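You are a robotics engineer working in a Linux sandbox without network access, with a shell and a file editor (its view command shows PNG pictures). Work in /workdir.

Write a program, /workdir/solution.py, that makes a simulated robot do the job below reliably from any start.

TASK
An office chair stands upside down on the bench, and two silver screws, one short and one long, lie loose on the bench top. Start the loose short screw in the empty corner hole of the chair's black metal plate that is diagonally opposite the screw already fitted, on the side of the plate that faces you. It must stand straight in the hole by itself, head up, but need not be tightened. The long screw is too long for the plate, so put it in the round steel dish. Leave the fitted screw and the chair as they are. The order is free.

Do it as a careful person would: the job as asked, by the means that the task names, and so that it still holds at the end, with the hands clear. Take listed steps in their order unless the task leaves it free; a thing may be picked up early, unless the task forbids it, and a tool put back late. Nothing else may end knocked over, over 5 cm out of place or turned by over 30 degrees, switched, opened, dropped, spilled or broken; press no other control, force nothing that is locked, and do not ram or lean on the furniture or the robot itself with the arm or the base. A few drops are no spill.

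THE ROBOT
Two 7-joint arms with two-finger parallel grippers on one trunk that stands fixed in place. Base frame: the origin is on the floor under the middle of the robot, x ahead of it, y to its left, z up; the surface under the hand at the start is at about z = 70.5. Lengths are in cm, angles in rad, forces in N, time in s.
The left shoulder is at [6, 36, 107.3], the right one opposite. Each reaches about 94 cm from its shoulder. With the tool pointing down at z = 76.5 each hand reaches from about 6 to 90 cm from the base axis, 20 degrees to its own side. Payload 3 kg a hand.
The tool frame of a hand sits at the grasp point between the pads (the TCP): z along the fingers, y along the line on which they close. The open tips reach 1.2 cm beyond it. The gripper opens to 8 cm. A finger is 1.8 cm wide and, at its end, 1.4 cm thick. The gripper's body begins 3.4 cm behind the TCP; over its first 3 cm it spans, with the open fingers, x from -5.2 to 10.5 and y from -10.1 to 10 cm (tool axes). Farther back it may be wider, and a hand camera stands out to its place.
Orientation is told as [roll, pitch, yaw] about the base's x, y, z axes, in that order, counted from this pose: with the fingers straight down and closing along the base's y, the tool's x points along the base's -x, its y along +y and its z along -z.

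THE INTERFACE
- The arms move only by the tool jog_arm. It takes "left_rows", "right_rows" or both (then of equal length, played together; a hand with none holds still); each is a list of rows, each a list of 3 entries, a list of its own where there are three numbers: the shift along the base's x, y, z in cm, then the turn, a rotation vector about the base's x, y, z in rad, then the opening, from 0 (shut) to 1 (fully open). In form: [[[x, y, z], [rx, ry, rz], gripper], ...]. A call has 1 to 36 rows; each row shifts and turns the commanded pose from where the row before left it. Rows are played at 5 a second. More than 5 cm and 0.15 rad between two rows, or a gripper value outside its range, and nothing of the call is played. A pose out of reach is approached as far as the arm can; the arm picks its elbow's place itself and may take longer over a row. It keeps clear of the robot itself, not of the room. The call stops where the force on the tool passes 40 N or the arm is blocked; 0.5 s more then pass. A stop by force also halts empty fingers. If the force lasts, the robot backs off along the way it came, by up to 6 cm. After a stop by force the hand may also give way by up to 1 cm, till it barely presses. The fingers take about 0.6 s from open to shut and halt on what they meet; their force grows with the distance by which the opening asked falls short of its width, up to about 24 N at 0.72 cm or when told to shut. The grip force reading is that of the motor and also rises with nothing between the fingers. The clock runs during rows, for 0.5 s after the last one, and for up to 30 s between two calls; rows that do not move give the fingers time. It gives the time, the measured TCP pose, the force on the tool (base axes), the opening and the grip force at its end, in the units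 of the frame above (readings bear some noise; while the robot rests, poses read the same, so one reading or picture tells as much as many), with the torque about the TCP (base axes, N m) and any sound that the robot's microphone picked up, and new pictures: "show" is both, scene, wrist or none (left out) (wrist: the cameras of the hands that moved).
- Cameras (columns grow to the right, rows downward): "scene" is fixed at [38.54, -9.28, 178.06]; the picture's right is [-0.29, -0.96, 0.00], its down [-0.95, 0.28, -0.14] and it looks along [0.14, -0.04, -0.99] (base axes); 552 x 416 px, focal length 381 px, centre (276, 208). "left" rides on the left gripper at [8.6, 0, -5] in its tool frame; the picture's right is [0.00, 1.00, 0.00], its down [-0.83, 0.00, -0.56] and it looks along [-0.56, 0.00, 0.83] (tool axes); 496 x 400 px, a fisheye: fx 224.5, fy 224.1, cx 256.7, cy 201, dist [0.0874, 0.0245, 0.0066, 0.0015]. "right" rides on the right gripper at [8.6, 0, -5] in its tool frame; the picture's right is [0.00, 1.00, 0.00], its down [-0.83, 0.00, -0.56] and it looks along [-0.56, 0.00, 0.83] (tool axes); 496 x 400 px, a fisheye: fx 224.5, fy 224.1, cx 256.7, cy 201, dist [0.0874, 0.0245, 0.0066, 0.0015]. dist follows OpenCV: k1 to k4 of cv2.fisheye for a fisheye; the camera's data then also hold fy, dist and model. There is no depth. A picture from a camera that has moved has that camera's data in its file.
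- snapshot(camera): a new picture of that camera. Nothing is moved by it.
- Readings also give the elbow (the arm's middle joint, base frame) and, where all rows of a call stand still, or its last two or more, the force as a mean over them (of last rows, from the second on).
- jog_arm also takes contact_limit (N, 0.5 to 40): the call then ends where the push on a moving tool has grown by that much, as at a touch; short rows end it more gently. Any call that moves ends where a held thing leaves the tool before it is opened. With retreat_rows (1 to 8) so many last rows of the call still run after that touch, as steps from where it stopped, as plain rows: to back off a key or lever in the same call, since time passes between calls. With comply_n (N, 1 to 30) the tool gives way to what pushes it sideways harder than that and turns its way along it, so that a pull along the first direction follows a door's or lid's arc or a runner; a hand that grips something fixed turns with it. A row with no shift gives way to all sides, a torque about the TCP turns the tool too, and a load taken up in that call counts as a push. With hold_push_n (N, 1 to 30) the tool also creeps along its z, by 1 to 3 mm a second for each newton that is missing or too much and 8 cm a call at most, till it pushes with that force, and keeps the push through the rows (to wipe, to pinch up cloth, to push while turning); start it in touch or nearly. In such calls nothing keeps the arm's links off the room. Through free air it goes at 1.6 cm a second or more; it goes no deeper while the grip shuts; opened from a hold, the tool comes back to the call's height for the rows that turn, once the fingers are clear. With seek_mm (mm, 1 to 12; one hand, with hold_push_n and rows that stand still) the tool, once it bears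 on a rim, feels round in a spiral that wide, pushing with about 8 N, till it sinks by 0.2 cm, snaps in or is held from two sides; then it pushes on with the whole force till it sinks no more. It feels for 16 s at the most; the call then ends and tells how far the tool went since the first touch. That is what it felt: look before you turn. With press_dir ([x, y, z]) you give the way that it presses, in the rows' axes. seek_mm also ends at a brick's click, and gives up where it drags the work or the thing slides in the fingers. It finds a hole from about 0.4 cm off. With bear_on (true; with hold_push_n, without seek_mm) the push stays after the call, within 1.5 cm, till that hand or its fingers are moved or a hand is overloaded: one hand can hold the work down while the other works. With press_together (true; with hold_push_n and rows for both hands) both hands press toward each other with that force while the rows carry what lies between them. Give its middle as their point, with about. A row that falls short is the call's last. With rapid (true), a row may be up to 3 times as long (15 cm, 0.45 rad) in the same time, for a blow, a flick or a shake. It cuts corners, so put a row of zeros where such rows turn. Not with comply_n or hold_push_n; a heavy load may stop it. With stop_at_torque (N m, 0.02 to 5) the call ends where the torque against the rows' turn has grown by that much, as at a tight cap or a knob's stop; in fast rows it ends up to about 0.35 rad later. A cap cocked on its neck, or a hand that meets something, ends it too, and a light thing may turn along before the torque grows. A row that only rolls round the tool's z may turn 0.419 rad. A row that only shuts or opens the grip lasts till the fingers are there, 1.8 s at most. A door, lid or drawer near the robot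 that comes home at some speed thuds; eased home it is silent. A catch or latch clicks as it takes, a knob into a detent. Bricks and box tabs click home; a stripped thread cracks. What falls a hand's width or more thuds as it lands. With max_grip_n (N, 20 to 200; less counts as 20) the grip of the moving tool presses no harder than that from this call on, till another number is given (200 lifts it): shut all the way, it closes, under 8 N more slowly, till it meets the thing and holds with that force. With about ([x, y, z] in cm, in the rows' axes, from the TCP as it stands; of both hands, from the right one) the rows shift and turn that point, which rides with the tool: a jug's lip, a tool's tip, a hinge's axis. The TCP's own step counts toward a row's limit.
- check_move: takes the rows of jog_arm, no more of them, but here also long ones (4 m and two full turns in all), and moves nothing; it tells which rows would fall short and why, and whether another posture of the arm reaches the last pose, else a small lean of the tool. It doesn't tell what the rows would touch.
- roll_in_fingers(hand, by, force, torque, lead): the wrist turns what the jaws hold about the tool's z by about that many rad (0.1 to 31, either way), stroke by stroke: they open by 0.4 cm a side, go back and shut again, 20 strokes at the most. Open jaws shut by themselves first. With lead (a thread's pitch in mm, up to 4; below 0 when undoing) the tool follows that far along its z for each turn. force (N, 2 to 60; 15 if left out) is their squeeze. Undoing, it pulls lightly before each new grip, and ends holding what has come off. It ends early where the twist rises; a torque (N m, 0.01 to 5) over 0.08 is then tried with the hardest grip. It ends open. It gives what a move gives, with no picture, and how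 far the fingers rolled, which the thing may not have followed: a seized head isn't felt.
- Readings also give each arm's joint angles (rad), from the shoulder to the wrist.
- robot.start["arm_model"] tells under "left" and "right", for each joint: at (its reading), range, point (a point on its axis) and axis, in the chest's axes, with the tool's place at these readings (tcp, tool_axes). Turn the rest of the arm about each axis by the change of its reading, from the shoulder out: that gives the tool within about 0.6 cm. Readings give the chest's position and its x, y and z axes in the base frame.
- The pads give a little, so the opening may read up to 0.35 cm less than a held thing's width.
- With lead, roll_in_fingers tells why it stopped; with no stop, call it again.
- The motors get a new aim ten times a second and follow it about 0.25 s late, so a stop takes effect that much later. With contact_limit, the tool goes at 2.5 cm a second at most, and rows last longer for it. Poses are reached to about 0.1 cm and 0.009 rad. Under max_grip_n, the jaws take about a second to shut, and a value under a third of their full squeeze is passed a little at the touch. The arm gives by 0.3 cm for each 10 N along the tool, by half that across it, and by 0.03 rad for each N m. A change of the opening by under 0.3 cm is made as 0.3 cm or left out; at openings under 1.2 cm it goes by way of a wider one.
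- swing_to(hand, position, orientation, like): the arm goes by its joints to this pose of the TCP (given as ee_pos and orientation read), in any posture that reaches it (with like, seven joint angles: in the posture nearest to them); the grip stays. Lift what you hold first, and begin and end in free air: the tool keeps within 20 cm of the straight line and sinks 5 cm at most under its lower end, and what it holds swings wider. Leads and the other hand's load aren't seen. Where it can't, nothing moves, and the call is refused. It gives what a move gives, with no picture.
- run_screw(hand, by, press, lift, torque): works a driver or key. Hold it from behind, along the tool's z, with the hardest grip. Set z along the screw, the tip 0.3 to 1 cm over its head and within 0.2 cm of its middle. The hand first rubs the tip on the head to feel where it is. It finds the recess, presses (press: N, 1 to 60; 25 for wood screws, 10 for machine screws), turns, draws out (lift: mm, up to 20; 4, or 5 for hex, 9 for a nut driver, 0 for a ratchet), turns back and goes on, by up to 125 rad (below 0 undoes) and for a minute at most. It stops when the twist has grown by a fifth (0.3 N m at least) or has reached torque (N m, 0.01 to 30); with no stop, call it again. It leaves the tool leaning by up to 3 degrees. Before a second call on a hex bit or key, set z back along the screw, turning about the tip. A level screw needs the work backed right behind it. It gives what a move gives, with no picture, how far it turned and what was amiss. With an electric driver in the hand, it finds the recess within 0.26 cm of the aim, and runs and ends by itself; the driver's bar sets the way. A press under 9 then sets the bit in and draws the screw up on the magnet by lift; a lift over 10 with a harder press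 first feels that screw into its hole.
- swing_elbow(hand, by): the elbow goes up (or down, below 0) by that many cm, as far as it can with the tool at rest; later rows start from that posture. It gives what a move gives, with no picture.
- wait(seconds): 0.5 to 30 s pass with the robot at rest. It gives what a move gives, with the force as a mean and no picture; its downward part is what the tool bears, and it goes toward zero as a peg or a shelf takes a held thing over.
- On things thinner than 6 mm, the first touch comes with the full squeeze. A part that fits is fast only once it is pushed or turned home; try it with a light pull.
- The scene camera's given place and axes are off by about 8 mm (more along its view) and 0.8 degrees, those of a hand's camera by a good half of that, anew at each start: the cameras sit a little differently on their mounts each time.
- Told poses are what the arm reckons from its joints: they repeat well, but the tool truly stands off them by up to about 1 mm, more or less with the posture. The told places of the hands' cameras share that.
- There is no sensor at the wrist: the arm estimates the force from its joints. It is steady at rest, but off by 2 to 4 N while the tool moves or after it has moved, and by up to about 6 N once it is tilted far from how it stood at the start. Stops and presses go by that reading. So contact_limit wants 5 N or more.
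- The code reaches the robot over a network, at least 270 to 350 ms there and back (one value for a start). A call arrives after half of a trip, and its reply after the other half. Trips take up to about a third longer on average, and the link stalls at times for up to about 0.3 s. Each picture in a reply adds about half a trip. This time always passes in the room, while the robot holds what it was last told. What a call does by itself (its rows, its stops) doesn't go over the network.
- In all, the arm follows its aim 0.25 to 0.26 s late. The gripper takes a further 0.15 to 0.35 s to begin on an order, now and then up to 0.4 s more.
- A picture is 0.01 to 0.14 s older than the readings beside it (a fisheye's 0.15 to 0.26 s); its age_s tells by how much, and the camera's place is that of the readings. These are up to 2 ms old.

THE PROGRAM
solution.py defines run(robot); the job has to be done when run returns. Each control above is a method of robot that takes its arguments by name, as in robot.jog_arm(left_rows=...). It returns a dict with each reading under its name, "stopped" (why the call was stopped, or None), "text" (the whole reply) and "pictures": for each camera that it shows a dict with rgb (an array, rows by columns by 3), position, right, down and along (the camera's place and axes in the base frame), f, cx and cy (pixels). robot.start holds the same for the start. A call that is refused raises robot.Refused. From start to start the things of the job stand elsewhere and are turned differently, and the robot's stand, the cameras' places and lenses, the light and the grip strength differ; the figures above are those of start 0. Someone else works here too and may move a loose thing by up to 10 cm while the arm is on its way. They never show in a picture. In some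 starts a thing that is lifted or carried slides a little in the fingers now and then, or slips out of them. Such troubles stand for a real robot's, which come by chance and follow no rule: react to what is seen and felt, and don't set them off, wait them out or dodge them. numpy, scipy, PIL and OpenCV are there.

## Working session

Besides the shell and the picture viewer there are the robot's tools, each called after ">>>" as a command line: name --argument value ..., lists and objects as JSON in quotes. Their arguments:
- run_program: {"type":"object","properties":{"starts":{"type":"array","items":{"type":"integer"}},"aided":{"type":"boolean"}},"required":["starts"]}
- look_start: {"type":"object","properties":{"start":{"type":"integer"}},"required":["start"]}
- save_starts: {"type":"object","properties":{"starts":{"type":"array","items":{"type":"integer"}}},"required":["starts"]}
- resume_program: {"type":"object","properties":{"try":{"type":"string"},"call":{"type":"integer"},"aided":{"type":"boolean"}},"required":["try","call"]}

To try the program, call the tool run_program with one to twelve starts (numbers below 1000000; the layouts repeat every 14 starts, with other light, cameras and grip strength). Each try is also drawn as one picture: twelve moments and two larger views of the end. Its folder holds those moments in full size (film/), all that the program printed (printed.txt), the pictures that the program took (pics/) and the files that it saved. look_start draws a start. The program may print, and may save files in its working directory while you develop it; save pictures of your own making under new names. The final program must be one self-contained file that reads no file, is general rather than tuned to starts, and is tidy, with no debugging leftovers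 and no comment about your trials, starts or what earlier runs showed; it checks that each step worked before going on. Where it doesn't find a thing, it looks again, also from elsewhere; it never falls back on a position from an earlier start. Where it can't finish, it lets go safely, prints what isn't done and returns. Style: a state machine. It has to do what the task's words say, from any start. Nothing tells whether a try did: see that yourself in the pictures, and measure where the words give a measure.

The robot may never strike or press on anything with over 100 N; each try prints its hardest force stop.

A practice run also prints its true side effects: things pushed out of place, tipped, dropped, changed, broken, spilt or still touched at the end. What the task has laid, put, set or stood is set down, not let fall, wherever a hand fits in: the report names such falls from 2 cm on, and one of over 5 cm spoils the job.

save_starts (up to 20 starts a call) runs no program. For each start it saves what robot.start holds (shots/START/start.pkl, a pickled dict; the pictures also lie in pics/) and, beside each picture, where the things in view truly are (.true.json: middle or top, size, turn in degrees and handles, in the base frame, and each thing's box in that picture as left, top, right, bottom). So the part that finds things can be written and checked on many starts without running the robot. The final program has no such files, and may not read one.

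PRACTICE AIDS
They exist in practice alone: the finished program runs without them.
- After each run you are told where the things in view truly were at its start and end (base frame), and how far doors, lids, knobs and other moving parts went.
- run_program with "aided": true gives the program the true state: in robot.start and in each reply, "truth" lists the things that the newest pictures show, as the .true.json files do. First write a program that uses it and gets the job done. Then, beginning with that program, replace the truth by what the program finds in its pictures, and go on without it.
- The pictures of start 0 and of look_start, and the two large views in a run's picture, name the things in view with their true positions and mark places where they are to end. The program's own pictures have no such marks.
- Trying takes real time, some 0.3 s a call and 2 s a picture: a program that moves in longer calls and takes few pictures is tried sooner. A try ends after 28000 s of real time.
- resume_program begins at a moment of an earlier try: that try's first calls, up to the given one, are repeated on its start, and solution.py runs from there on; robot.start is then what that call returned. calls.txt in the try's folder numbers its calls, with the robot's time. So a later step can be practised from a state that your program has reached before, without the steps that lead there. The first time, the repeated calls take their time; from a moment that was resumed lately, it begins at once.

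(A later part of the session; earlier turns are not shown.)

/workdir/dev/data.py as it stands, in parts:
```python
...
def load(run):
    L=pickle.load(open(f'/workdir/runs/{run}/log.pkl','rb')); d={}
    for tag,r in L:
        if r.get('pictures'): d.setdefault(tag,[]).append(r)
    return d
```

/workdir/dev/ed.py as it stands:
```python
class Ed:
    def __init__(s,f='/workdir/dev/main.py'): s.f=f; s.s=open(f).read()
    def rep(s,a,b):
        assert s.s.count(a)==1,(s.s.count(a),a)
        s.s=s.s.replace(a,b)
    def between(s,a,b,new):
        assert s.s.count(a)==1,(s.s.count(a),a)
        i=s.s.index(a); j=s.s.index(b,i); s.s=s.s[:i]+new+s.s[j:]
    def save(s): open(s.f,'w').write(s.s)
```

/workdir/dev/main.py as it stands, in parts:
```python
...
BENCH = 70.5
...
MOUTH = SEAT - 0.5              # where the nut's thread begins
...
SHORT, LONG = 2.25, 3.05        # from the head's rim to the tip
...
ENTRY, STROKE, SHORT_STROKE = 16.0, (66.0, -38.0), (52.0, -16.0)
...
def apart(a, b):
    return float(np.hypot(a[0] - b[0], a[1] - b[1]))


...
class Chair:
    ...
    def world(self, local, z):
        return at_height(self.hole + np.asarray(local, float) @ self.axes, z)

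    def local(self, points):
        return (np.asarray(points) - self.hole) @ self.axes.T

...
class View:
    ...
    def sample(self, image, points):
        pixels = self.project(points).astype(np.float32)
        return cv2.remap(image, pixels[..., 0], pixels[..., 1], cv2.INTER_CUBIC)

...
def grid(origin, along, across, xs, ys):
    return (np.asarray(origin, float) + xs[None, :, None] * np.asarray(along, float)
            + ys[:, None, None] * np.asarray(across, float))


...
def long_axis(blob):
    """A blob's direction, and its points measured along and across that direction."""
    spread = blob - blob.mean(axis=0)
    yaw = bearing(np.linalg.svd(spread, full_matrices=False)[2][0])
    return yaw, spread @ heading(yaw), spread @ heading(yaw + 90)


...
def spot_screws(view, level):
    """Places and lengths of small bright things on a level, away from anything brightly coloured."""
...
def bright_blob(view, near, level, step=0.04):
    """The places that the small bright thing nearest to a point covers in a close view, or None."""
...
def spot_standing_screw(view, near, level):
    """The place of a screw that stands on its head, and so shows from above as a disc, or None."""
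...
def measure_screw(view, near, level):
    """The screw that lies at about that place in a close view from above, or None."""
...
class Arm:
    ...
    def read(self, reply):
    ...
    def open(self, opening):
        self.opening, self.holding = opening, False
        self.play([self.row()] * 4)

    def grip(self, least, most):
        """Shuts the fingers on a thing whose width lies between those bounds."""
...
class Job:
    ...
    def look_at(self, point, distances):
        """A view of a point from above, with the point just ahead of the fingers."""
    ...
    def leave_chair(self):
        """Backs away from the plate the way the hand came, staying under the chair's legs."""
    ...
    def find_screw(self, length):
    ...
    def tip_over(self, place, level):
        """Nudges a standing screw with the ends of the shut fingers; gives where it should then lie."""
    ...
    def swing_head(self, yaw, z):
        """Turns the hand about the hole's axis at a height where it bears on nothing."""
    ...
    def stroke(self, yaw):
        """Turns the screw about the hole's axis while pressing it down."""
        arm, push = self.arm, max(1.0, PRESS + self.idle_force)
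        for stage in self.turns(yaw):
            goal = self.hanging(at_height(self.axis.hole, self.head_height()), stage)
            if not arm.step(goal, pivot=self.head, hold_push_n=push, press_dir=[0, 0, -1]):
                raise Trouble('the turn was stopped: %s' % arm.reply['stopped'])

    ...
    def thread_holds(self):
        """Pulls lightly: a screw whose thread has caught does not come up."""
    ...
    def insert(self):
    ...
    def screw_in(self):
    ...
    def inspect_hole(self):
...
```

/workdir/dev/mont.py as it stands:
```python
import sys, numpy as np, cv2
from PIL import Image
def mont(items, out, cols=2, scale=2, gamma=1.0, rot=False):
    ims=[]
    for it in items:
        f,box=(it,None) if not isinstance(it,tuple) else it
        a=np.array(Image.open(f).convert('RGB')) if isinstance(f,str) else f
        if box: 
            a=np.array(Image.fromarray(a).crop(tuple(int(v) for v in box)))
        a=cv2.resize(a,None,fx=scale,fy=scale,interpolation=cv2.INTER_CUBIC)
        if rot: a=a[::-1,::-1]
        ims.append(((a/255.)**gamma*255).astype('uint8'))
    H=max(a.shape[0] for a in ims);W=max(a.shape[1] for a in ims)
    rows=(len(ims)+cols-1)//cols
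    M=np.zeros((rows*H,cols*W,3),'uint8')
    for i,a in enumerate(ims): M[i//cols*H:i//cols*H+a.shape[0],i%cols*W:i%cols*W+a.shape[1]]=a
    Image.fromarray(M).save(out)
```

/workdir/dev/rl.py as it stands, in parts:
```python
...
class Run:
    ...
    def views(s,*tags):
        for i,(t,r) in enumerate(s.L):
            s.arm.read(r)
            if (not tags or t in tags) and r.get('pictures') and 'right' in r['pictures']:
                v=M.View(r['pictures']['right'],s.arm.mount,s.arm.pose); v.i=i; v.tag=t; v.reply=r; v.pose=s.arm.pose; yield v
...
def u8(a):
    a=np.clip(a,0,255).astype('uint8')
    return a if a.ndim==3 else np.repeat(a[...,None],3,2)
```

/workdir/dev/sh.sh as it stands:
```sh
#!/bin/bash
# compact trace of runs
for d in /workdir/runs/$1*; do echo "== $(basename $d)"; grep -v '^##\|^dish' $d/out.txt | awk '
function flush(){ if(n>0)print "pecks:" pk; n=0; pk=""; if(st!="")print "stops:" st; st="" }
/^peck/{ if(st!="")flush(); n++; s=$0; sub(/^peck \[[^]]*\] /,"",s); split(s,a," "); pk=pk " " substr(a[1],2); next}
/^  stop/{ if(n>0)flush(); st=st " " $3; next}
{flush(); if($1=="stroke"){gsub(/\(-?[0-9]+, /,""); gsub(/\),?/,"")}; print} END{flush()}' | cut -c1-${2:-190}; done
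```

>>> run_program --starts '[5306,5609,70011,70122,70233,70344,70455,70566,70677,70788,70899,71010]' --aided false

```text
start 5306: the program ran to its end; ended at 1331 s after 807 calls; force stops 0; side effects: none; picture: runs/050_start5306/film.png
truly, at the start (base frame, cm): short screw middle [53.9, 3.6, 71.0], turned -90.0 degrees; near right plate hole top [85.5, 1.1, 78.0], turned -90.0 degrees; long screw middle [53.5, 17.6, 71.0], turned -90.0 degrees; screw dish middle [36.5, -28.1, 71.8], turned 105.0 degrees; castor middle [63.0, 8.6, 116.7], turned -90.0 degrees; castor socket middle [85.7, -16.7, 113.5], turned to 0.0 degrees (shut 0.0, open 360.0); stubby screwdriver middle [57.7, -35.9, 72.1], turned 87.0 degrees; gas lift middle [92.9, 12.5, 106.1], slid to -0.0 (shut -10.0, open 0.0); five-star base middle [92.9, 12.5, 112.1], turned to -0.0 degrees (shut 0.0, open 360.0); tilt housing middle [93.1, 11.8, 84.0], turned to -0.0 degrees (shut 0.0, open 12.0)
truly, at the end (base frame, cm): short screw middle [85.4, 1.1, 79.2], turned 106.0 degrees; near right plate hole top [85.4, 1.1, 78.0], turned -90.0 degrees; long screw middle [36.4, -27.9, 71.4], turned -117.0 degrees; screw dish middle [36.5, -28.1, 71.8], turned 105.0 degrees; stubby screwdriver middle [57.7, -35.9, 72.1], turned 87.0 degrees
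truly, parts that move: castor socket turns from 0 (shut) to 360 (open) degrees: 0 at the start, 0 to 0 on the way, 0 at the end; gas lift slides from -100 (shut) to 0 (open) mm: -0 at the start, -1.1 to -0 on the way, -1.1 at the end; five-star base turns from 0 (shut) to 360 (open) degrees: -0 at the start, -0 to -0 on the way, 0 at the end; tilt housing turns from 0 (shut) to 12 (open) degrees: -0 at the start, -0 to -0 on the way, -0 at the end; tension knob turns from 0 (shut) to 1440 (open) degrees: 360 at the start, 360 to 360 on the way, 360 at the end; height lever turns from 0 (shut) to 12 (open) degrees: -0 at the start, -0 to -0 on the way, -0 at the end; sticky roll turns from 0 (shut) to 360 (open) degrees: 0 at the start, 0 to 0 on the way, 0 at the end
start_thread: the screw is not in the hole | find_short: the short screw was not found | start_thread: the thread did not catch [3 lines]

start 5609: the program ran to its end; ended at 606 s after 352 calls; force stops 0; side effects: none; picture: runs/050_start5609/film.png
truly, at the start (base frame, cm): short screw middle [48.9, 3.6, 71.0], turned -90.0 degrees; near right plate hole top [80.5, 1.1, 78.0], turned -90.0 degrees; long screw middle [48.5, 17.6, 71.0], turned -90.0 degrees; screw dish middle [38.9, -6.7, 71.8], turned -89.0 degrees; castor middle [58.0, 8.6, 116.7], turned -90.0 degrees; gas lift middle [87.9, 12.5, 106.1], slid to -0.0 (shut -10.0, open 0.0); five-star base middle [87.9, 12.5, 112.1], turned to -0.0 degrees (shut 0.0, open 360.0); stubby screwdriver middle [52.7, -35.9, 72.1], turned 87.0 degrees; tension knob middle [89.5, 5.2, 85.2], turned to 360.0 degrees (shut 0.0, open 1440.0)
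truly, at the end (base frame, cm): short screw middle [80.4, 1.1, 79.2], turned 106.0 degrees; near right plate hole top [80.4, 1.1, 78.0], turned -90.0 degrees; long screw middle [38.8, -6.5, 71.4], turned -91.0 degrees; screw dish middle [38.9, -6.7, 71.8], turned -89.0 degrees; stubby screwdriver middle [52.7, -35.9, 72.1], turned 87.0 degrees; castor middle [58.0, 8.6, 116.6], turned -90.0 degrees
truly, parts that move: gas lift slides from -100 (shut) to 0 (open) mm: -0 at the start, -0.5 to -0 on the way, -0.5 at the end; five-star base turns from 0 (shut) to 360 (open) degrees: -0 at the start, -0 to -0 on the way, -0 at the end; tension knob turns from 0 (shut) to 1440 (open) degrees: 360 at the start, 360 to 360 on the way, 360 at the end; tilt housing turns from 0 (shut) to 12 (open) degrees: -0 at the start, -0 to -0 on the way, -0 at the end; height lever turns from 0 (shut) to 12 (open) degrees: -0 at the start, -0 to -0 on the way, -0 at the end
 [0 lines]

start 70011: the program ran to its end; ended at 508 s after 301 calls; force stops 0; side effects: none; picture: runs/050_start70011/film.png
truly, at the start (base frame, cm): short screw middle [53.9, 3.6, 71.0], turned -90.0 degrees; near right plate hole top [85.5, 1.1, 78.0], turned -90.0 degrees; long screw middle [53.5, 17.6, 71.0], turned -90.0 degrees; screw dish middle [69.8, -21.9, 71.8], turned 83.0 degrees; castor middle [63.0, 8.6, 116.7], turned -90.0 degrees; castor middle [81.7, 38.5, 116.7], turned -90.0 degrees; castor socket middle [85.7, -16.7, 113.5], turned to 0.0 degrees (shut 0.0, open 360.0); stubby screwdriver middle [57.7, -35.9, 72.1], turned 87.0 degrees; gas lift middle [92.9, 12.5, 106.1], slid to -0.0 (shut -10.0, open 0.0); five-star base middle [92.9, 12.5, 112.1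], turned to -0.0 degrees (shut 0.0, open 360.0)
truly, at the end (base frame, cm): short screw middle [85.5, 1.1, 79.2], turned 130.0 degrees; near right plate hole top [85.5, 1.1, 78.0], turned -90.0 degrees; long screw middle [69.6, -21.6, 71.4], turned -145.0 degrees; screw dish middle [69.8, -21.9, 71.8], turned 83.0 degrees; stubby screwdriver middle [57.7, -35.9, 72.1], turned 87.0 degrees
truly, parts that move: castor socket turns from 0 (shut) to 360 (open) degrees: 0 at the start, 0 to 0 on the way, -0 at the end; gas lift slides from -100 (shut) to 0 (open) mm: -0 at the start, -0.5 to -0 on the way, -0.5 at the end; five-star base turns from 0 (shut) to 360 (open) degrees: -0 at the start, -0 to -0 on the way, 0 at the end; tension knob turns from 0 (shut) to 1440 (open) degrees: 360 at the start, 360 to 360 on the way, 360 at the end; tilt housing turns from 0 (shut) to 12 (open) degrees: -0 at the start, -0 to -0 on the way, -0 at the end; height lever turns from 0 (shut) to 12 (open) degrees: -0 at the start, -0 to -0 on the way, -0 at the end
 [0 lines]

start 70122: the program ran to its end; ended at 2326 s after 1409 calls; force stops 0; side effects: none; picture: runs/050_start70122/film.png
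truly, at the start (base frame, cm): short screw middle [48.9, -1.4, 71.0], turned -90.0 degrees; near right plate hole top [80.4, -3.9, 78.0], turned -90.0 degrees; long screw middle [48.5, 12.6, 71.0], turned -90.0 degrees; screw dish middle [33.0, -24.8, 71.8], turned -29.0 degrees; castor middle [58.0, 3.6, 116.7], turned -90.0 degrees; castor socket middle [80.7, -21.7, 113.5], turned to 0.0 degrees (shut 0.0, open 360.0); stubby screwdriver middle [52.7, -40.9, 72.1], turned 87.0 degrees; tension knob middle [89.5, 0.2, 85.2], turned to 360.0 degrees (shut 0.0, open 1440.0); gas lift middle [87.9, 7.5, 106.1], slid to -0.0 (shut -10.0, open 0.0); five-star base middle [87.9, 7.5, 112.1], turned to -0.0 degrees (shut 0.0, open 360.0); tilt housing middle [88.1, 6.8, 84.0], turned to -0.0 degrees (shut 0.0, open 12.0)
truly, at the end (base frame, cm): short screw middle [80.4, -3.9, 78.9], turned 122.0 degrees; near right plate hole top [80.4, -3.9, 78.0], turned -90.0 degrees; long screw middle [33.1, -24.7, 71.4], turned 23.0 degrees; screw dish middle [33.0, -24.8, 71.8], turned -29.0 degrees; stubby screwdriver middle [52.7, -40.9, 72.1], turned 87.0 degrees; castor middle [58.0, 3.6, 116.5], turned -90.0 degrees
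truly, parts that move: castor socket turns from 0 (shut) to 360 (open) degrees: 0 at the start, 0 to 0 on the way, 0 at the end; tension knob turns from 0 (shut) to 1440 (open) degrees: 360 at the start, 360 to 360 on the way, 360 at the end; gas lift slides from -100 (shut) to 0 (open) mm: -0 at the start, -2.1 to -0 on the way, -2.1 at the end; five-star base turns from 0 (shut) to 360 (open) degrees: -0 at the start, -0 to -0 on the way, 0 at the end; tilt housing turns from 0 (shut) to 12 (open) degrees: -0 at the start, -0 to -0 on the way, -0 at the end; height lever turns from 0 (shut) to 12 (open) degrees: -0 at the start, -0 to -0 on the way, -0 at the end
find_short: the short screw was not found | find_short: the short screw was not found | Not done: the short screw is not started in its hole. [13 lines]

start 70233: the program ran to its end; ended at 579 s after 338 calls; force stops 0; side effects: none; picture: runs/050_start70233/film.png
truly, at the start (base frame, cm): short screw middle [48.9, 3.6, 71.0], turned -90.0 degrees; near right plate hole top [80.5, 1.1, 78.0], turned -90.0 degrees; long screw middle [48.5, 17.6, 71.0], turned -90.0 degrees; screw dish middle [38.9, -6.7, 71.8], turned -89.0 degrees; castor middle [58.0, 8.6, 116.7], turned -90.0 degrees; stubby screwdriver middle [52.8, -35.9, 72.1], turned 87.0 degrees; gas lift middle [87.9, 12.5, 106.1], slid to -0.0 (shut -10.0, open 0.0); five-star base middle [87.9, 12.5, 112.1], turned to -0.0 degrees (shut 0.0, open 360.0); red screwdriver middle [83.8, 29.0, 80.0], turned -175.0 degrees; tilt housing middle [88.1, 11.8, 84.0], turned to -0.0 degrees (shut 0.0, open 12.0); lint roller middle [63.5, -62.1, 73.1], turned -86.0 degrees
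truly, at the end (base frame, cm): short screw middle [80.5, 1.1, 79.2], turned 109.0 degrees; near right plate hole top [80.5, 1.1, 78.0], turned -90.0 degrees; long screw middle [39.1, -6.7, 71.4], turned -90.0 degrees; screw dish middle [38.9, -6.7, 71.8], turned -89.0 degrees; stubby screwdriver middle [52.8, -35.9, 72.1], turned 87.0 degrees; castor middle [58.0, 8.6, 116.6], turned -90.0 degrees
truly, parts that move: gas lift slides from -100 (shut) to 0 (open) mm: -0 at the start, -0.5 to -0 on the way, -0.5 at the end; five-star base turns from 0 (shut) to 360 (open) degrees: -0 at the start, -0 to -0 on the way, -0 at the end; tilt housing turns from 0 (shut) to 12 (open) degrees: -0 at the start, -0 to -0 on the way, -0 at the end; tension knob turns from 0 (shut) to 1440 (open) degrees: 360 at the start, 360 to 360 on the way, 360 at the end; height lever turns from 0 (shut) to 12 (open) degrees: -0 at the start, -0 to -0 on the way, -0 at the end
 [0 lines]

start 70344: the program ran to its end; ended at 1091 s after 667 calls; force stops 0; side effects: none; picture: runs/050_start70344/film.png
truly, at the start (base frame, cm): short screw middle [48.9, -1.4, 71.0], turned -90.0 degrees; near right plate hole top [80.4, -3.9, 78.0], turned -90.0 degrees; long screw middle [48.5, 12.6, 71.0], turned -90.0 degrees; screw dish middle [32.0, -16.5, 71.8], turned -153.0 degrees; castor middle [58.0, 3.6, 116.7], turned -90.0 degrees; castor socket middle [80.7, -21.7, 113.5], turned to 0.0 degrees (shut 0.0, open 360.0); stubby screwdriver middle [52.7, -40.9, 72.1], turned 87.0 degrees; five-star base middle [87.9, 7.5, 112.1], turned to -0.0 degrees (shut 0.0, open 360.0); gas lift middle [87.9, 7.5, 106.1], slid to -0.0 (shut -10.0, open 0.0); tension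 knob middle [89.5, 0.2, 85.2], turned to 360.0 degrees (shut 0.0, open 1440.0); lint roller middle [63.5, -67.1, 73.1], turned -86.0 degrees
truly, at the end (base frame, cm): short screw middle [80.4, -3.9, 79.0], turned 132.0 degrees; near right plate hole top [80.4, -3.9, 78.0], turned -90.0 degrees; long screw middle [32.4, -16.5, 71.4], turned -96.0 degrees; screw dish middle [32.0, -16.5, 71.8], turned -153.0 degrees; stubby screwdriver middle [52.7, -40.9, 72.1], turned 87.0 degrees; castor middle [58.0, 3.6, 116.6], turned -90.0 degrees
truly, parts that move: castor socket turns from 0 (shut) to 360 (open) degrees: 0 at the start, 0 to 0 on the way, -0 at the end; five-star base turns from 0 (shut) to 360 (open) degrees: -0 at the start, -0 to -0 on the way, -0 at the end; gas lift slides from -100 (shut) to 0 (open) mm: -0 at the start, -1.1 to -0 on the way, -1.1 at the end; tension knob turns from 0 (shut) to 1440 (open) degrees: 360 at the start, 360 to 360 on the way, 360 at the end; tilt housing turns from 0 (shut) to 12 (open) degrees: -0 at the start, -0 to -0 on the way, -0 at the end; height lever turns from 0 (shut) to 12 (open) degrees: -0 at the start, -0 to -0 on the way, -0 at the end
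 [0 lines]

start 70455: the program ran to its end; ended at 542 s after 310 calls; force stops 0; side effects: none; picture: runs/050_start70455/film.png
truly, at the start (base frame, cm): short screw middle [53.9, -6.4, 71.0], turned -90.0 degrees; near right plate hole top [85.4, -8.9, 78.0], turned -90.0 degrees; long screw middle [53.5, 7.6, 71.0], turned -90.0 degrees; screw dish middle [54.1, -21.7, 71.8], turned -105.0 degrees; castor middle [63.0, -1.4, 116.7], turned -90.0 degrees; castor middle [81.7, 28.5, 116.7], turned -90.0 degrees; gas lift middle [92.9, 2.5, 106.1], slid to -0.0 (shut -10.0, open 0.0); stubby screwdriver middle [57.7, -45.9, 72.1], turned 87.0 degrees; five-star base middle [92.9, 2.5, 112.1], turned to -0.0 degrees (shut 0.0, open 360.0); tilt housing middle [93.1, 1.8, 84.0], turned to -0.0 degrees (shut 0.0, open 12.0); red screwdriver middle [88.8, 19.0, 80.0], turned -175.0 degrees; tilt mechanism middle [92.8, 3.1, 80.3], turned -78.0 degrees; tension knob middle [94.5, -4.8, 85.2], turned to 360.0 degrees (shut 0.0, open 1440.0); chair seat middle [94.4, 4.2, 74.5], turned -90.0 degrees
truly, at the end (base frame, cm): short screw middle [85.5, -8.9, 79.2], turned 106.0 degrees; near right plate hole top [85.5, -8.9, 78.0], turned -90.0 degrees; long screw middle [54.1, -21.5, 71.4], turned -115.0 degrees; screw dish middle [54.1, -21.7, 71.8], turned -105.0 degrees; stubby screwdriver middle [57.7, -45.9, 72.1], turned 87.0 degrees; castor middle [63.0, -1.4, 116.6], turned -90.0 degrees
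truly, parts that move: gas lift slides from -100 (shut) to 0 (open) mm: -0 at the start, -0.5 to -0 on the way, -0.5 at the end; five-star base turns from 0 (shut) to 360 (open) degrees: -0 at the start, -0 to -0 on the way, 0 at the end; tilt housing turns from 0 (shut) to 12 (open) degrees: -0 at the start, -0 to -0 on the way, -0 at the end; tension knob turns from 0 (shut) to 1440 (open) degrees: 360 at the start, 360 to 360 on the way, 360 at the end; height lever turns from 0 (shut) to 12 (open) degrees: -0 at the start, -0 to -0 on the way, -0 at the end
 [0 lines]

start 70566: the program ran to its end; ended at 585 s after 338 calls; force stops 0; side effects: none; picture: runs/050_start70566/film.png
truly, at the start (base frame, cm): short screw middle [48.9, -1.4, 71.0], turned -90.0 degrees; near right plate hole top [80.5, -3.9, 78.0], turned -90.0 degrees; long screw middle [48.5, 12.6, 71.0], turned -90.0 degrees; screw dish middle [30.0, -10.2, 71.8], turned 164.0 degrees; castor middle [58.0, 3.6, 116.7], turned -90.0 degrees; castor socket middle [80.7, -21.6, 113.5], turned to 0.0 degrees (shut 0.0, open 360.0); castor middle [76.7, 33.5, 116.7], turned -90.0 degrees; stubby screwdriver middle [52.8, -40.9, 72.1], turned 87.0 degrees; gas lift middle [87.9, 7.5, 106.1], slid to -0.0 (shut -10.0, open 0.0); five-star base middle [87.9, 7.5, 112.1], turned to -0.0 degrees (shut 0.0, open 360.0)
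truly, at the end (base frame, cm): short screw middle [80.4, -3.9, 79.2], turned 101.0 degrees; near right plate hole top [80.4, -3.9, 78.0], turned -90.0 degrees; long screw middle [30.2, -10.2, 71.4], turned -85.0 degrees; screw dish middle [30.0, -10.2, 71.8], turned 164.0 degrees; stubby screwdriver middle [52.8, -40.9, 72.1], turned 87.0 degrees; castor middle [58.0, 3.6, 116.6], turned -90.0 degrees
truly, parts that move: castor socket turns from 0 (shut) to 360 (open) degrees: 0 at the start, 0 to 0 on the way, -0 at the end; gas lift slides from -100 (shut) to 0 (open) mm: -0 at the start, -0.5 to -0 on the way, -0.5 at the end; five-star base turns from 0 (shut) to 360 (open) degrees: -0 at the start, -0 to -0 on the way, -0 at the end; tilt housing turns from 0 (shut) to 12 (open) degrees: -0 at the start, -0 to -0 on the way, -0 at the end; tension knob turns from 0 (shut) to 1440 (open) degrees: 360 at the start, 360 to 360 on the way, 360 at the end; height lever turns from 0 (shut) to 12 (open) degrees: -0 at the start, -0 to -0 on the way, -0 at the end
 [0 lines]

start 70677: the program ran to its end; ended at 537 s after 310 calls; force stops 0; side effects: none; picture: runs/050_start70677/film.png
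truly, at the start (base frame, cm): short screw middle [48.9, 8.6, 71.0], turned -90.0 degrees; near right plate hole top [80.5, 6.1, 78.0], turned -90.0 degrees; long screw middle [48.5, 22.6, 71.0], turned -90.0 degrees; screw dish middle [38.8, -26.8, 71.8], turned 44.0 degrees; castor middle [58.0, 13.6, 116.7], turned -90.0 degrees; stubby screwdriver middle [52.8, -30.9, 72.1], turned 87.0 degrees; castor socket middle [80.7, -11.6, 113.5], turned to 0.0 degrees (shut 0.0, open 360.0); gas lift middle [87.9, 17.5, 106.1], slid to -0.0 (shut -10.0, open 0.0); five-star base middle [87.9, 17.5, 112.1], turned to -0.0 degrees (shut 0.0, open 360.0)
truly, at the end (base frame, cm): short screw middle [80.5, 6.1, 79.2], turned 110.0 degrees; near right plate hole top [80.5, 6.1, 78.0], turned -90.0 degrees; long screw middle [38.9, -26.8, 71.4], turned -116.0 degrees; screw dish middle [38.8, -26.8, 71.8], turned 44.0 degrees; stubby screwdriver middle [52.8, -30.9, 72.1], turned 87.0 degrees
truly, parts that move: castor socket turns from 0 (shut) to 360 (open) degrees: 0 at the start, 0 to 0 on the way, -0 at the end; gas lift slides from -100 (shut) to 0 (open) mm: -0 at the start, -0.5 to -0 on the way, -0.5 at the end; five-star base turns from 0 (shut) to 360 (open) degrees: -0 at the start, -0 to -0 on the way, -0 at the end; tension knob turns from 0 (shut) to 1440 (open) degrees: 360 at the start, 360 to 360 on the way, 360 at the end; tilt housing turns from 0 (shut) to 12 (open) degrees: -0 at the start, -0 to -0 on the way, -0 at the end; height lever turns from 0 (shut) to 12 (open) degrees: -0 at the start, -0 to -0 on the way, -0 at the end; sticky roll turns from 0 (shut) to 360 (open) degrees: 0 at the start, 0 to 0 on the way, 0 at the end
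 [0 lines]

start 70788: the program ran to its end; ended at 903 s after 541 calls; force stops 0; side effects: none; picture: runs/050_start70788/film.png
truly, at the start (base frame, cm): short screw middle [53.9, -6.4, 71.0], turned -90.0 degrees; near right plate hole top [85.4, -8.9, 78.0], turned -90.0 degrees; long screw middle [53.5, 7.6, 71.0], turned -90.0 degrees; screw dish middle [38.8, -27.3, 71.8], turned 58.0 degrees; castor middle [63.0, -1.4, 116.7], turned -90.0 degrees; gas lift middle [92.9, 2.5, 106.1], slid to -0.0 (shut -10.0, open 0.0); five-star base middle [92.9, 2.5, 112.1], turned to -0.0 degrees (shut 0.0, open 360.0); tilt housing middle [93.1, 1.8, 84.0], turned to -0.0 degrees (shut 0.0, open 12.0); stubby screwdriver middle [57.7, -45.9, 72.1], turned 87.0 degrees; tilt mechanism middle [92.8, 3.1, 80.3], turned -78.0 degrees; red screwdriver middle [88.8, 19.0, 80.0], turned -175.0 degrees; tension knob middle [94.5, -4.8, 85.2], turned to 360.0 degrees (shut 0.0, open 1440.0); chair seat middle [94.4, 4.2, 74.5], turned -90.0 degrees; castor socket middle [85.7, -26.7, 113.5], turned to 0.0 degrees (shut 0.0, open 360.0)
truly, at the end (base frame, cm): short screw middle [85.4, -8.9, 79.1], turned 106.0 degrees; near right plate hole top [85.4, -8.9, 78.0], turned -90.0 degrees; long screw middle [45.3, -27.9, 71.4], turned -121.0 degrees; screw dish middle [45.3, -28.0, 71.8], turned 58.0 degrees; stubby screwdriver middle [57.7, -45.9, 72.1], turned 87.0 degrees; castor middle [63.0, -1.4, 116.6], turned -90.0 degrees
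truly, parts that move: gas lift slides from -100 (shut) to 0 (open) mm: -0 at the start, -1 to -0 on the way, -1 at the end; five-star base turns from 0 (shut) to 360 (open) degrees: -0 at the start, -0 to -0 on the way, -0 at the end; tilt housing turns from 0 (shut) to 12 (open) degrees: -0 at the start, -0 to -0 on the way, -0 at the end; tension knob turns from 0 (shut) to 1440 (open) degrees: 360 at the start, 360 to 360 on the way, 360 at the end; castor socket turns from 0 (shut) to 360 (open) degrees: 0 at the start, 0 to 0 on the way, -0 at the end; height lever turns from 0 (shut) to 12 (open) degrees: -0 at the start, -0 to -0 on the way, -0 at the end
start_thread: the screw slipped out of the fingers [1 lines]

start 70899: the program ran to its end; ended at 802 s after 460 calls; force stops 0; side effects: none; picture: runs/050_start70899/film.png
truly, at the start (base frame, cm): short screw middle [53.9, 3.6, 71.0], turned -90.0 degrees; near right plate hole top [85.5, 1.1, 78.0], turned -90.0 degrees; long screw middle [53.5, 17.6, 71.0], turned -90.0 degrees; screw dish middle [42.0, -29.6, 71.8], turned -150.0 degrees; castor middle [63.0, 8.6, 116.7], turned -90.0 degrees; castor socket middle [85.7, -16.7, 113.5], turned to 0.0 degrees (shut 0.0, open 360.0); stubby screwdriver middle [57.7, -35.9, 72.1], turned 87.0 degrees
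truly, at the end (base frame, cm): short screw middle [85.5, 1.1, 79.1], turned 131.0 degrees; near right plate hole top [85.5, 1.1, 78.0], turned -90.0 degrees; long screw middle [42.0, -29.4, 71.4], turned -122.0 degrees; screw dish middle [42.0, -29.6, 71.8], turned -150.0 degrees; stubby screwdriver middle [57.7, -35.9, 72.1], turned 87.0 degrees
truly, parts that move: castor socket turns from 0 (shut) to 360 (open) degrees: 0 at the start, 0 to 0 on the way, -0 at the end; tension knob turns from 0 (shut) to 1440 (open) degrees: 360 at the start, 360 to 360 on the way, 360 at the end; tilt housing turns from 0 (shut) to 12 (open) degrees: -0 at the start, -0 to -0 on the way, -0 at the end; gas lift slides from -100 (shut) to 0 (open) mm: -0 at the start, -0.8 to -0 on the way, -0.8 at the end; height lever turns from 0 (shut) to 12 (open) degrees: -0 at the start, -0 to -0 on the way, -0 at the end; five-star base turns from 0 (shut) to 360 (open) degrees: -0 at the start, -0 to -0 on the way, -0 at the end
 [0 lines]

start 71010: the program ran to its end; ended at 589 s after 357 calls; force stops 0; side effects: none; picture: runs/050_start71010/film.png
truly, at the start (base frame, cm): short screw middle [48.9, -6.4, 71.0], turned -90.0 degrees; near right plate hole top [80.5, -8.9, 78.0], turned -90.0 degrees; long screw middle [48.5, 7.6, 71.0], turned -90.0 degrees; screw dish middle [35.4, -20.5, 71.8], turned 140.0 degrees; castor middle [58.0, -1.4, 116.7], turned -90.0 degrees; gas lift middle [87.9, 2.5, 106.1], slid to -0.0 (shut -10.0, open 0.0); five-star base middle [87.9, 2.5, 112.1], turned to -0.0 degrees (shut 0.0, open 360.0); stubby screwdriver middle [52.8, -45.9, 72.1], turned 87.0 degrees; tilt housing middle [88.1, 1.8, 84.0],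 turned to -0.0 degrees (shut 0.0, open 12.0); red screwdriver middle [83.8, 19.0, 80.0], turned -175.0 degrees; tilt mechanism middle [87.8, 3.1, 80.3], turned -78.0 degrees; tension knob middle [89.5, -4.8, 85.2], turned to 360.0 degrees (shut 0.0, open 1440.0)
truly, at the end (base frame, cm): short screw middle [80.5, -8.9, 79.2], turned 101.0 degrees; near right plate hole top [80.5, -8.9, 78.0], turned -90.0 degrees; long screw middle [35.7, -20.6, 71.4], turned -104.0 degrees; screw dish middle [35.4, -20.5, 71.8], turned 140.0 degrees; stubby screwdriver middle [52.8, -45.9, 72.1], turned 87.0 degrees; castor middle [58.0, -1.4, 116.6], turned -90.0 degrees
truly, parts that move: gas lift slides from -100 (shut) to 0 (open) mm: -0 at the start, -0.6 to -0 on the way, -0.6 at the end; five-star base turns from 0 (shut) to 360 (open) degrees: -0 at the start, -0 to -0 on the way, -0 at the end; tilt housing turns from 0 (shut) to 12 (open) degrees: -0 at the start, -0 to -0 on the way, -0 at the end; tension knob turns from 0 (shut) to 1440 (open) degrees: 360 at the start, 360 to 360 on the way, 360 at the end; height lever turns from 0 (shut) to 12 (open) degrees: -0 at the start, -0 to -0 on the way, -0 at the end
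 [0 lines]
```

```bash
cd /workdir; cmp dev/main.py dev/main_050.py && echo same; for s in 70122 70344; do bash dev/sh.sh 050_start$s 150 | grep -v '^stops\|^upright\|^screw \|^in dish' | head -26; done; bash dev/sh.sh 050_start5306 130 | grep  '^pecks\|^!!\|^pinch'; bash dev/sh.sh 050_start70788 130 | grep  '^pecks\|^!!\|^pinch'; grep '^dish' runs/050_start70788/out.txt
```

```text
same
== 050_start70122
hole [80.46 -3.95 78.5 ] 11.95 [ 9.37  0.05 -5.27]
pinch [-0.42 -0.    0.88] 1.40 1.17 None [48.1 -0.9 75.1]
pecks: 8.91 8.10
stroke z 80.09 idle 1.30 
holds False [ 3. -2.  6.] None
stroke z 80.38 idle -0.44 
holds False [ 1.5 -3.8  5.2] None
!! start_thread the thread did not catch call 262 [79.63 -4.41 80.6 ] [27.74 35.94 -1.48] [0.344, 0.995, 0.065, 1.496, -0.084, 0.028, -0.049]
inspected False [80.64 -3.72 80.25] None
holds False [ 0.1 -2.7 -0.4] None
regripped 1.16 None
stroke z 80.16 idle -0.95 
holds False [-2.6 -2.6  2.5] None
stroke z 80.08 idle -0.19 
holds True [ 2.8 -4.5  7. ] None
holds False [ 1.  -2.3  5.4] None
inspected False [80.4  -4.   80.25] None
holds True [-3.  -4.2 -0.1] None
regripped 1.17 None
holds False [ 1.7 -5.8  8.1] None
inspected False [80.38 -4.05 80.25] None
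!! thread_holds the screw slipped out of the fingers call 770 [79.7  -4.53 81.6 ] [28.   36.04 -0.19] [0.314, 0.974, 0.101, 1.508, -0.047, 0.038, -0.0
inspected False [80.37 -4.04 80.25] None
holds True [-3.4 -0.5 -2. ] None
regripped 1.14 None
== 050_start70344
hole [80.52 -3.95 78.5 ] 11.94 [ 8.74 -0.21 -5.32]
pinch [-0.44 -0.    0.84] 2.08 1.15 None [48.18 -0.95 75.13]
pecks: 9.04 8.69 9.02 8.71 8.98 8.98 8.70 8.95 8.98 8.18
stroke z 80.15 idle 0.33 
holds True [-4.6  0.9  5.2] None
holds False [-0.8 -0.2  7.2] None
inspected False [80.51 -4.02 80.25] None
holds True [-4.4 -0.7  0.5] None
regripped 1.15 None
holds False [-4.9  2.  10.4] None
inspected False [80.47 -4.02 80.25] None
holds True [-4.8 -0.9  1.1] None
regripped 1.15 None
holds True [-1.7 -3.  10. ] None
inspected True [80.47 -4.02 80.25] None
pinch [-0.39 -0.    0.86] -0.33 1.16 None [53.09  4.06 75.09]
pecks: 9.23 8.89 9.20 9.17 9.17 9.20 9.18 9.18 9.20 9.17 9.22 9.20 9.16 9.18 9.18 9.15 9.14 9.16 9.15 9.12 9.12 9.09 9.05 9.02 8.9
!! feel_upright the screw is not in the hole call 266 [85.74  1.05 81.43] [12.22 35.98  0.42] [0.496, 1.283, -0.11, 0.894, -0.154,
!! find_screw the short screw was not found call 337 [68.01 25.67 87.78] [193.44 -42.     0.  ] [0.703, 1.138, 0.192, 0.965, -1.01
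pinch [-0.44 -0.    0.85] 0.41 1.16 None [61.56  5.39 75.1 ]
pecks: 9.10 8.80 9.10 8.79 8.80 9.10 8.78 8.30
!! start_thread the thread did not catch call 564 [84.79  0.63 80.73] [28.31 36.21 -0.23] [0.396, 1.232, 0.063, 1.021, -0.026, 0.2
pinch [-0.39 -0.    0.89] 1.88 1.17 None [53.14 -5.82 75.03]
pecks: 8.89 8.08
!! feel_stop the screw slipped out of the fingers call 375 [84.23 -8.98 81.49] [12.38 35.98  0.  ] [0.443, 1.058, -0.14, 1.349, 0.
dish [ 45.24 -27.85  70.5 ]
dish [ 45.34 -27.84  70.5 ]
dish [ 45.22 -27.96  70.5 ]
```

```bash
cd /workdir; bash dev/sh.sh 050_start70122 150 | grep -v '^stops\|^upright\|^screw \|^in dish' | sed -n 27,36p; cat > /tmp/a.py <<'E'
import sys,glob,os,pickle; sys.path.insert(0,'/workdir/dev')
import numpy as np
for f in sorted(glob.glob('/workdir/runs/050*/log.pkl'))+sorted(glob.glob('/workdir/runs/048*5104/log.pkl')):
    L=pickle.load(open(f,'rb')); d=os.path.dirname(f)
    res=[l.split()[1][0] if l.startswith('holds') else 'X' for l in open(d+'/out.txt') if l.startswith('holds') or l.startswith('!! thread_holds')]
    i=0;k=0; print(os.path.basename(d))
    while i<len(L):
        if L[i][0]=='thread_holds':
            j=i
            while j<len(L) and L[j][0]=='thread_holds': j+=1
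            z0=L[i-1][1]['right_ee_pos'][2]
            idle=[r['right_wrist_force'][2] for t,r in L[max(0,i-25):i] if t=='swing_head']
            if any(s in d for s in('70122','70344','5306','70011','70899')):
              print('  ',res[k],L[i-1][0][:4],'idle%5.1f'%(np.median(idle) if idle else 0),'z0 %.2f f0 %.0f |'%(z0,L[i-1][1]['right_wrist_force'][2]),' '.join('%d/%.0f'%(round(100*(r['right_ee_pos'][2]-z0)),r['right_wrist_force'][2]) for t,r in L[i:j-1]))
            k+=1; i=j
        else: i+=1
E
python /tmp/a.py | grep -B1 '^   ' | grep -v '^--'
```

```text
holds False [-3.4 -3.3  4.1] None
inspected False [80.41 -4.02 80.25] None
holds True [ 0.7 -1.4  4.4] None
regripped 1.14 None
!! thread_holds the screw slipped out of the fingers call 1068 [79.52 -3.9  81.31] [-4.34 35.92  0.09] [0.843, 1.073, -0.517, 1.449, 0.155, 0.197, 0.6
inspected False [80.36 -4.03 80.25] None
!! thread_holds the screw slipped out of the fingers call 1094 [79.69 -4.42 81.34] [27.71 36.33  0.28] [0.316, 0.981, 0.105, 1.504, -0.031, 0.031, -0.
inspected False [80.41 -4.01 80.25] None
!! thread_holds the screw slipped out of the fingers call 1120 [79.72 -4.28 81.37] [27.79 36.27  0.  ] [0.325, 0.981, 0.096, 1.501, -0.021, 0.031, -0.
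inspected False [80.37 -4.01 80.25] None
050_start5306
   F stro idle  1.1 z0 80.80 f0 5 | 1/4 1/3 1/1 12/0 22/0
   F stro idle  1.2 z0 80.73 f0 7 | 2/4 3/3 3/1 13/0 22/1
   F regr idle  4.7 z0 80.79 f0 1 | 9/-1 21/0
   T stro idle  1.1 z0 80.71 f0 5 | 0/4 0/3 0/1 0/-1 1/-3 1/-4 2/-6 3/-7
   T stro idle  1.2 z0 80.64 f0 8 | 1/6 1/5 1/3 1/2 2/-1 2/-3 3/-4 3/-6 6/-8
050_start70011
   T stro idle  3.0 z0 80.60 f0 7 | 0/6 0/4 0/-2 1/-4 1/-6
   T stro idle  3.2 z0 80.50 f0 9 | 0/8 0/7 0/6 1/4 1/-2 2/-6
050_start70122
   F stro idle  0.2 z0 80.65 f0 7 | 0/4 8/4 8/3 14/1 20/1 32/1
   F stro idle -0.4 z0 80.66 f0 7 | 4/4 4/4 9/2 22/1
   F regr idle -0.4 z0 80.71 f0 -1 | 11/-1 25/-1
   F stro idle -0.9 z0 80.66 f0 4 | 0/2 1/0 1/-2 4/-7 25/-6
   T stro idle -0.4 z0 80.74 f0 5 | 0/4 0/3 1/1 1/-1 2/-4 2/-6 4/-7 12/-8
   F stro idle -0.3 z0 80.69 f0 4 | 0/3 0/3 1/0 5/-3 18/-3 31/-3
   T regr idle  0.0 z0 80.71 f0 -0 | 1/-4 2/-8
   F stro idle -0.8 z0 80.59 f0 5 | 0/4 0/2 0/1 0/1 1/-1 3/-4 13/-4 15/-5 22/-5
   X regr idle  0.0 z0 80.88 f0 1 | 1/0 1/-1 2/-4 3/-5 4/-7 7/-8
   T regr idle  0.0 z0 80.75 f0 1 | 1/-2 2/-5 3/-8 22/-8
   F stro idle  0.2 z0 80.53 f0 5 | 1/4 1/2 1/1 6/-2 28/0
   T regr idle  0.0 z0 80.72 f0 1 | 5/-2 5/-6 17/-8
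   X stro idle  0.6 z0 80.62 f0 5 | 0/5 0/2 1/-0 3/-4
   X regr idle  0.0 z0 80.77 f0 0 | 0/-2 1/-5
   X regr idle  0.0 z0 80.79 f0 2 | 0/-2 1/-5 4/-8
050_start70344
   T stro idle  0.2 z0 80.75 f0 5 | 1/1 1/-0 1/-2 1/-4 2/-5 3/-7 3/-8
   F stro idle  0.6 z0 80.71 f0 6 | 1/3 1/2 2/0 2/0 2/-1 3/-3 7/-5 8/-6 20/-6
   T regr idle  0.0 z0 80.77 f0 1 | 1/-2 1/-5 12/-9
   F stro idle  1.5 z0 80.59 f0 7 | 0/6 0/5 0/3 0/2 1/0 2/0 2/-1 3/-3 4/-4 18/-5 25/-6
   T regr idle  0.0 z0 80.85 f0 2 | 1/-1 1/-5 6/-8
   T stro idle  1.1 z0 80.64 f0 6 | 0/4 0/3 0/1 0/-0 1/-0 -1/-3 1/-4 8/-6 11/-6 23/-7
050_start70899
   T stro idle -2.3 z0 80.42 f0 2 | 0/2 0/2 0/0 0/-1 0/-4 1/-8 2/-9
   F stro idle -1.1 z0 80.38 f0 3 | 2/2 2/0 3/-0 4/-2 5/-4 6/-6 19/-6 28/-6
   T regr idle  0.0 z0 80.81 f0 -3 | 0/-5 0/-9
   T stro idle -3.0 z0 80.63 f0 1 | 0/0 0/-2 0/-1 1/-3 1/-8 2/-11
```

```bash
cd /workdir; cat > /tmp/a.py <<'E'
import glob,os,re,numpy as np
rows=[]
for f in sorted(glob.glob('/workdir/runs/04[2-9]*/out.txt')+glob.glob('/workdir/runs/05*/out.txt')):
    yaw=None; P=[]; L=open(f).read().splitlines()+['x']
    for l in L:
        n=[float(x) for x in re.findall(r'-?\d+\.\d*',l)]
        if l.startswith('hole'): yaw=np.radians(n[3]+16)
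        if l.startswith('pinch'): head=n[:4]
        if l.startswith('peck'): P.append((n[0]*np.cos(yaw)+n[1]*np.sin(yaw),-n[0]*np.sin(yaw)+n[1]*np.cos(yaw),n[2]))
        elif P:
            d=P[0][2]-78.8; slot=[p for p in P[1:13] if -.5<p[2]-P[0][2]<-.2]; ok=P[-1][2]<P[0][2]-.55 and len(P)<20
            rows.append((d,os.path.basename(os.path.dirname(f))[9:],len(P)-1,'(%.2f %.2f)'%P[-1][:2] if ok else '-', ' '.join('(%.2f %.2f)'%p[:2] for p in slot[:5]),head[3])); P=[]
for r in sorted(rows):
    if r[0]>.12 or r[2]>1: print('%.2f %-6s n=%-2d in %-14s slot %s'%r[:5])
print(sum(r[2]==1 for r in rows),'of',len(rows),'at once')
E
python /tmp/a.py
```

```text
-0.02 20     n=2  in (-0.08 -0.00)  slot (0.00 0.00)
0.03 5104   n=2  in (-0.08 -0.00)  slot 
0.04 10     n=2  in (-0.08 -0.00)  slot (0.00 0.00)
0.08 15     n=2  in (-0.08 -0.00)  slot (0.00 0.00)
0.11 71010  n=3  in (0.08 0.00)    slot 
0.12 70566  n=1  in (0.00 0.00)    slot 
0.15 16     n=1  in (0.00 0.00)    slot 
0.16 5306   n=1  in (0.00 0.00)    slot 
0.16 5811   n=1  in (0.00 0.00)    slot 
0.19 5912   n=1  in (0.00 0.00)    slot 
0.20 70677  n=3  in (0.08 0.00)    slot (0.00 0.00)
0.20 8      n=3  in (0.08 0.00)    slot (-0.08 -0.00)
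0.22 14     n=2  in (-0.08 -0.00)  slot 
0.23 5306   n=3  in (0.08 0.00)    slot (0.00 0.00) (-0.08 -0.00)
0.23 5407   n=8  in (-0.16 -0.00)  slot (-0.08 -0.00) (-0.04 -0.07) (-0.04 0.07)
0.24 70344  n=9  in (0.16 -0.00)   slot (0.00 0.00) (0.08 0.00) (0.04 -0.07)
0.27 5306   n=27 in -              slot (0.08 0.00)
0.30 5306   n=7  in (0.04 0.07)    slot (0.00 0.00) (0.08 0.00) (-0.04 -0.07) (0.04 -0.07)
0.34 5609   n=13 in (0.12 0.07)    slot (0.00 0.00) (-0.08 -0.00) (0.08 0.00) (-0.04 -0.07) (0.04 -0.07)
0.43 5306   n=26 in -              slot (0.00 0.00)
21 of 36 at once
```

```bash
cd /workdir; cat > /tmp/e.py <<'E'
import sys; sys.path.insert(0,'/workdir/dev')
from ed import Ed
e=Ed()
e.rep("1.8 * o[1]))[:45]:","1.8 * o[1]))[:19]:")
e.between("    def screw_in(self):","    def inspect_hole(self):",'''    def screw_in(self):
        arm, yaw, self.skew = self.arm, self.chair.yaw, 0.0
        for _ in range(6):
            arm.open(1.9)
            self.swing_head(yaw + SHORT_STROKE[0], MOUTH + SHORT - self.depth)
            arm.grip(0.9, 1.5)
            self.stroke(yaw + SHORT_STROKE[1])
            self.depth = min(self.depth + 0.02, 0.3)
        self.caught = self.thread_holds()
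        return self.release

    def release(self):
        self.arm.open(2.2)
        self.leave_chair()
        return self.inspect_hole

''')
e.rep("""        hole = self.chair.world(nudges[self.tries['regrip'] % len(nudges)], MOUTH + SHORT)
""","""        hole = self.chair.world(nudges[self.tries['regrip'] % len(nudges)], MOUTH + SHORT - self.depth)
""")
e.rep("""        self.in_hole = self.caught = False
        arm.grip(0.9, 1.5)
        self.in_hole = True
        return self.screw_in if self.thread_holds() else self.start_thread
""","""        self.idle_force = arm.force[2]
        self.in_hole = self.caught = False
        arm.grip(0.9, 1.5)
        self.in_hole = True
        if not self.thread_holds():
            return self.start_thread
        self.caught = self.depth > 0.2
        return self.release if self.caught else self.screw_in
""")
e.rep("""        self.leaning = None         # where its head was seen while it stood loose in the hole
""","""        self.leaning = None         # where the screw's head was seen while it stood in the hole
        self.depth = 0.0            # how far the strokes have taken it into the thread
""")
e.rep("""        self.screw = self.find_screw(SHORT)
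        return""","""        self.in_hole = self.axis is not None        # the hole is searched next if it lies nowhere
        self.screw = self.find_screw(SHORT)
        self.in_hole, self.depth = False, 0.0
        return""")
e.save()
E
python /tmp/e.py; python /tmp/lint.py; cat > /tmp/a.py <<'E'
import sys; sys.path.insert(0,'/workdir/dev')
from rl import *
R=Run('050_start5306'); ims=[]; q=np.array([62.4,4.9,71])
for v in R.views('find_screw'):
    if 270<v.i<350 and v.position[2]<101:
        s=[(p,round(l,1)) for p,l in M.spot_screws(v,M.BENCH) if M.apart(p,q)<3]
        near=M.apart(v.position,q)<5
        if s or near: print(v.i,v.position,s, M.measure_screw(v,s[0][0],M.BENCH) if near and s else '')
        if near:
            b=M.bright_blob(v,q,M.BENCH); _,al,ac=M.long_axis(b); print('  blob',np.ptp(al),np.ptp(ac))
            xs=np.arange(-4,4,.04); ims.append(u8(1.3*v.sample(v.rgb,M.grid(q,[1,0,0],[0,1,0],xs,xs))))
mont(ims,'/tmp/m.png',cols=4,scale=1.5)
E
python /tmp/a.py
```

```text
[(106, 350), (104, 902), (104, 884), (104, 740), (104, 585), (104, 584), (104, 415), (103, 1126), (103, 1011), (103, 880), (103, 826), (103, 792)]
[]
280 [46.14  3.32 99.48] [(array([62.31,  5.15, 71.  ]), np.float64(2.2))] 
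284 [61.27  5.54 88.99] [(array([61.91,  5.28, 71.  ]), np.float64(1.5))] None
  blob 1.4582978053357172 1.0354387774664642
288 [ 45.82 -20.16  98.65] [(array([62.35,  5.45, 71.  ]), np.float64(2.7))] 
308 [47.36  0.86 88.88] [(array([62.32,  5.18, 71.  ]), np.float64(2.5))] 
312 [45.47 22.42 97.11] [(array([61.74,  5.19, 71.  ]), np.float64(1.4))] 
335 [70.23 22.69 96.96] [(array([62.97,  4.8 , 71.  ]), np.float64(1.4))] 
340 [46.05  3.21 99.43] [(array([62.08,  5.39, 71.  ]), np.float64(1.6))] 
344 [60.95  5.75 89.01] [(array([62.1 ,  5.15, 71.  ]), np.float64(2.4))] Screw(head=array([61.64,  5.4 , 71.15]), yaw=np.float64(333.6497045336), length=2.25, level=70.5)
  blob 2.4140233066244674 1.0947523662913752
```

View /tmp/m.png

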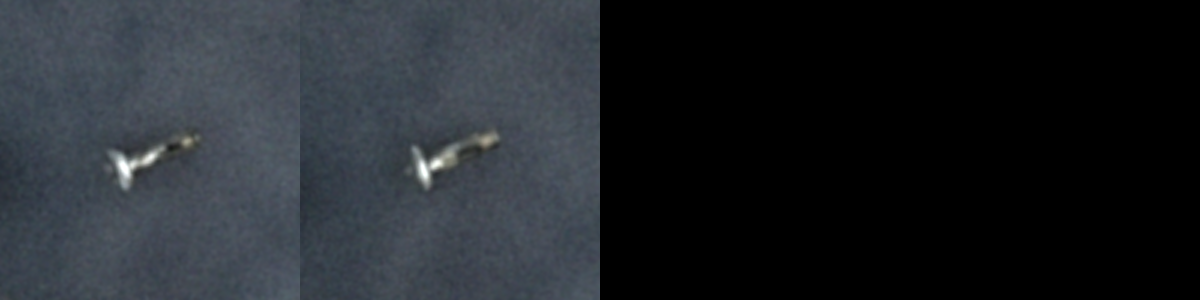

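```bash
cd /workdir; cat > /tmp/e.py <<'E'
import sys; sys.path.insert(0,'/workdir/dev')
from ed import Ed
e=Ed()
e.between("        view = self.look_at(place, (18, 14))\n        standing","    def find_screw(self, length):",'''        for distances in ((18, 14), (13.5, 15)):
            view = self.look_at(place, distances)
            if view is None or bright_blob(view, place, level) is None:
                break
            screw = measure_screw(view, place, level)
            if screw:
                return screw
            standing = spot_standing_screw(view, place, level)
            if standing is not None and (level == BENCH or self.chair.local(standing)[0] < -1.5):
                place = self.tip_over(standing, level)
        return None

''')
e.save()
E
python /tmp/e.py; python /tmp/lint.py; cp dev/main.py dev/main_051.py; cat dev/main.py dev/tail.py > solution.py; rm -f runs/04[0-4]*/log.pkl; df -h /workdir | tail -1
```

```text
[(106, 350), (104, 907), (104, 889), (104, 745), (104, 585), (104, 584), (104, 415), (103, 1131), (103, 1016), (103, 885), (103, 831), (103, 797)]
[]
/dev/vda        252G  2.6G   79G   4% /
```

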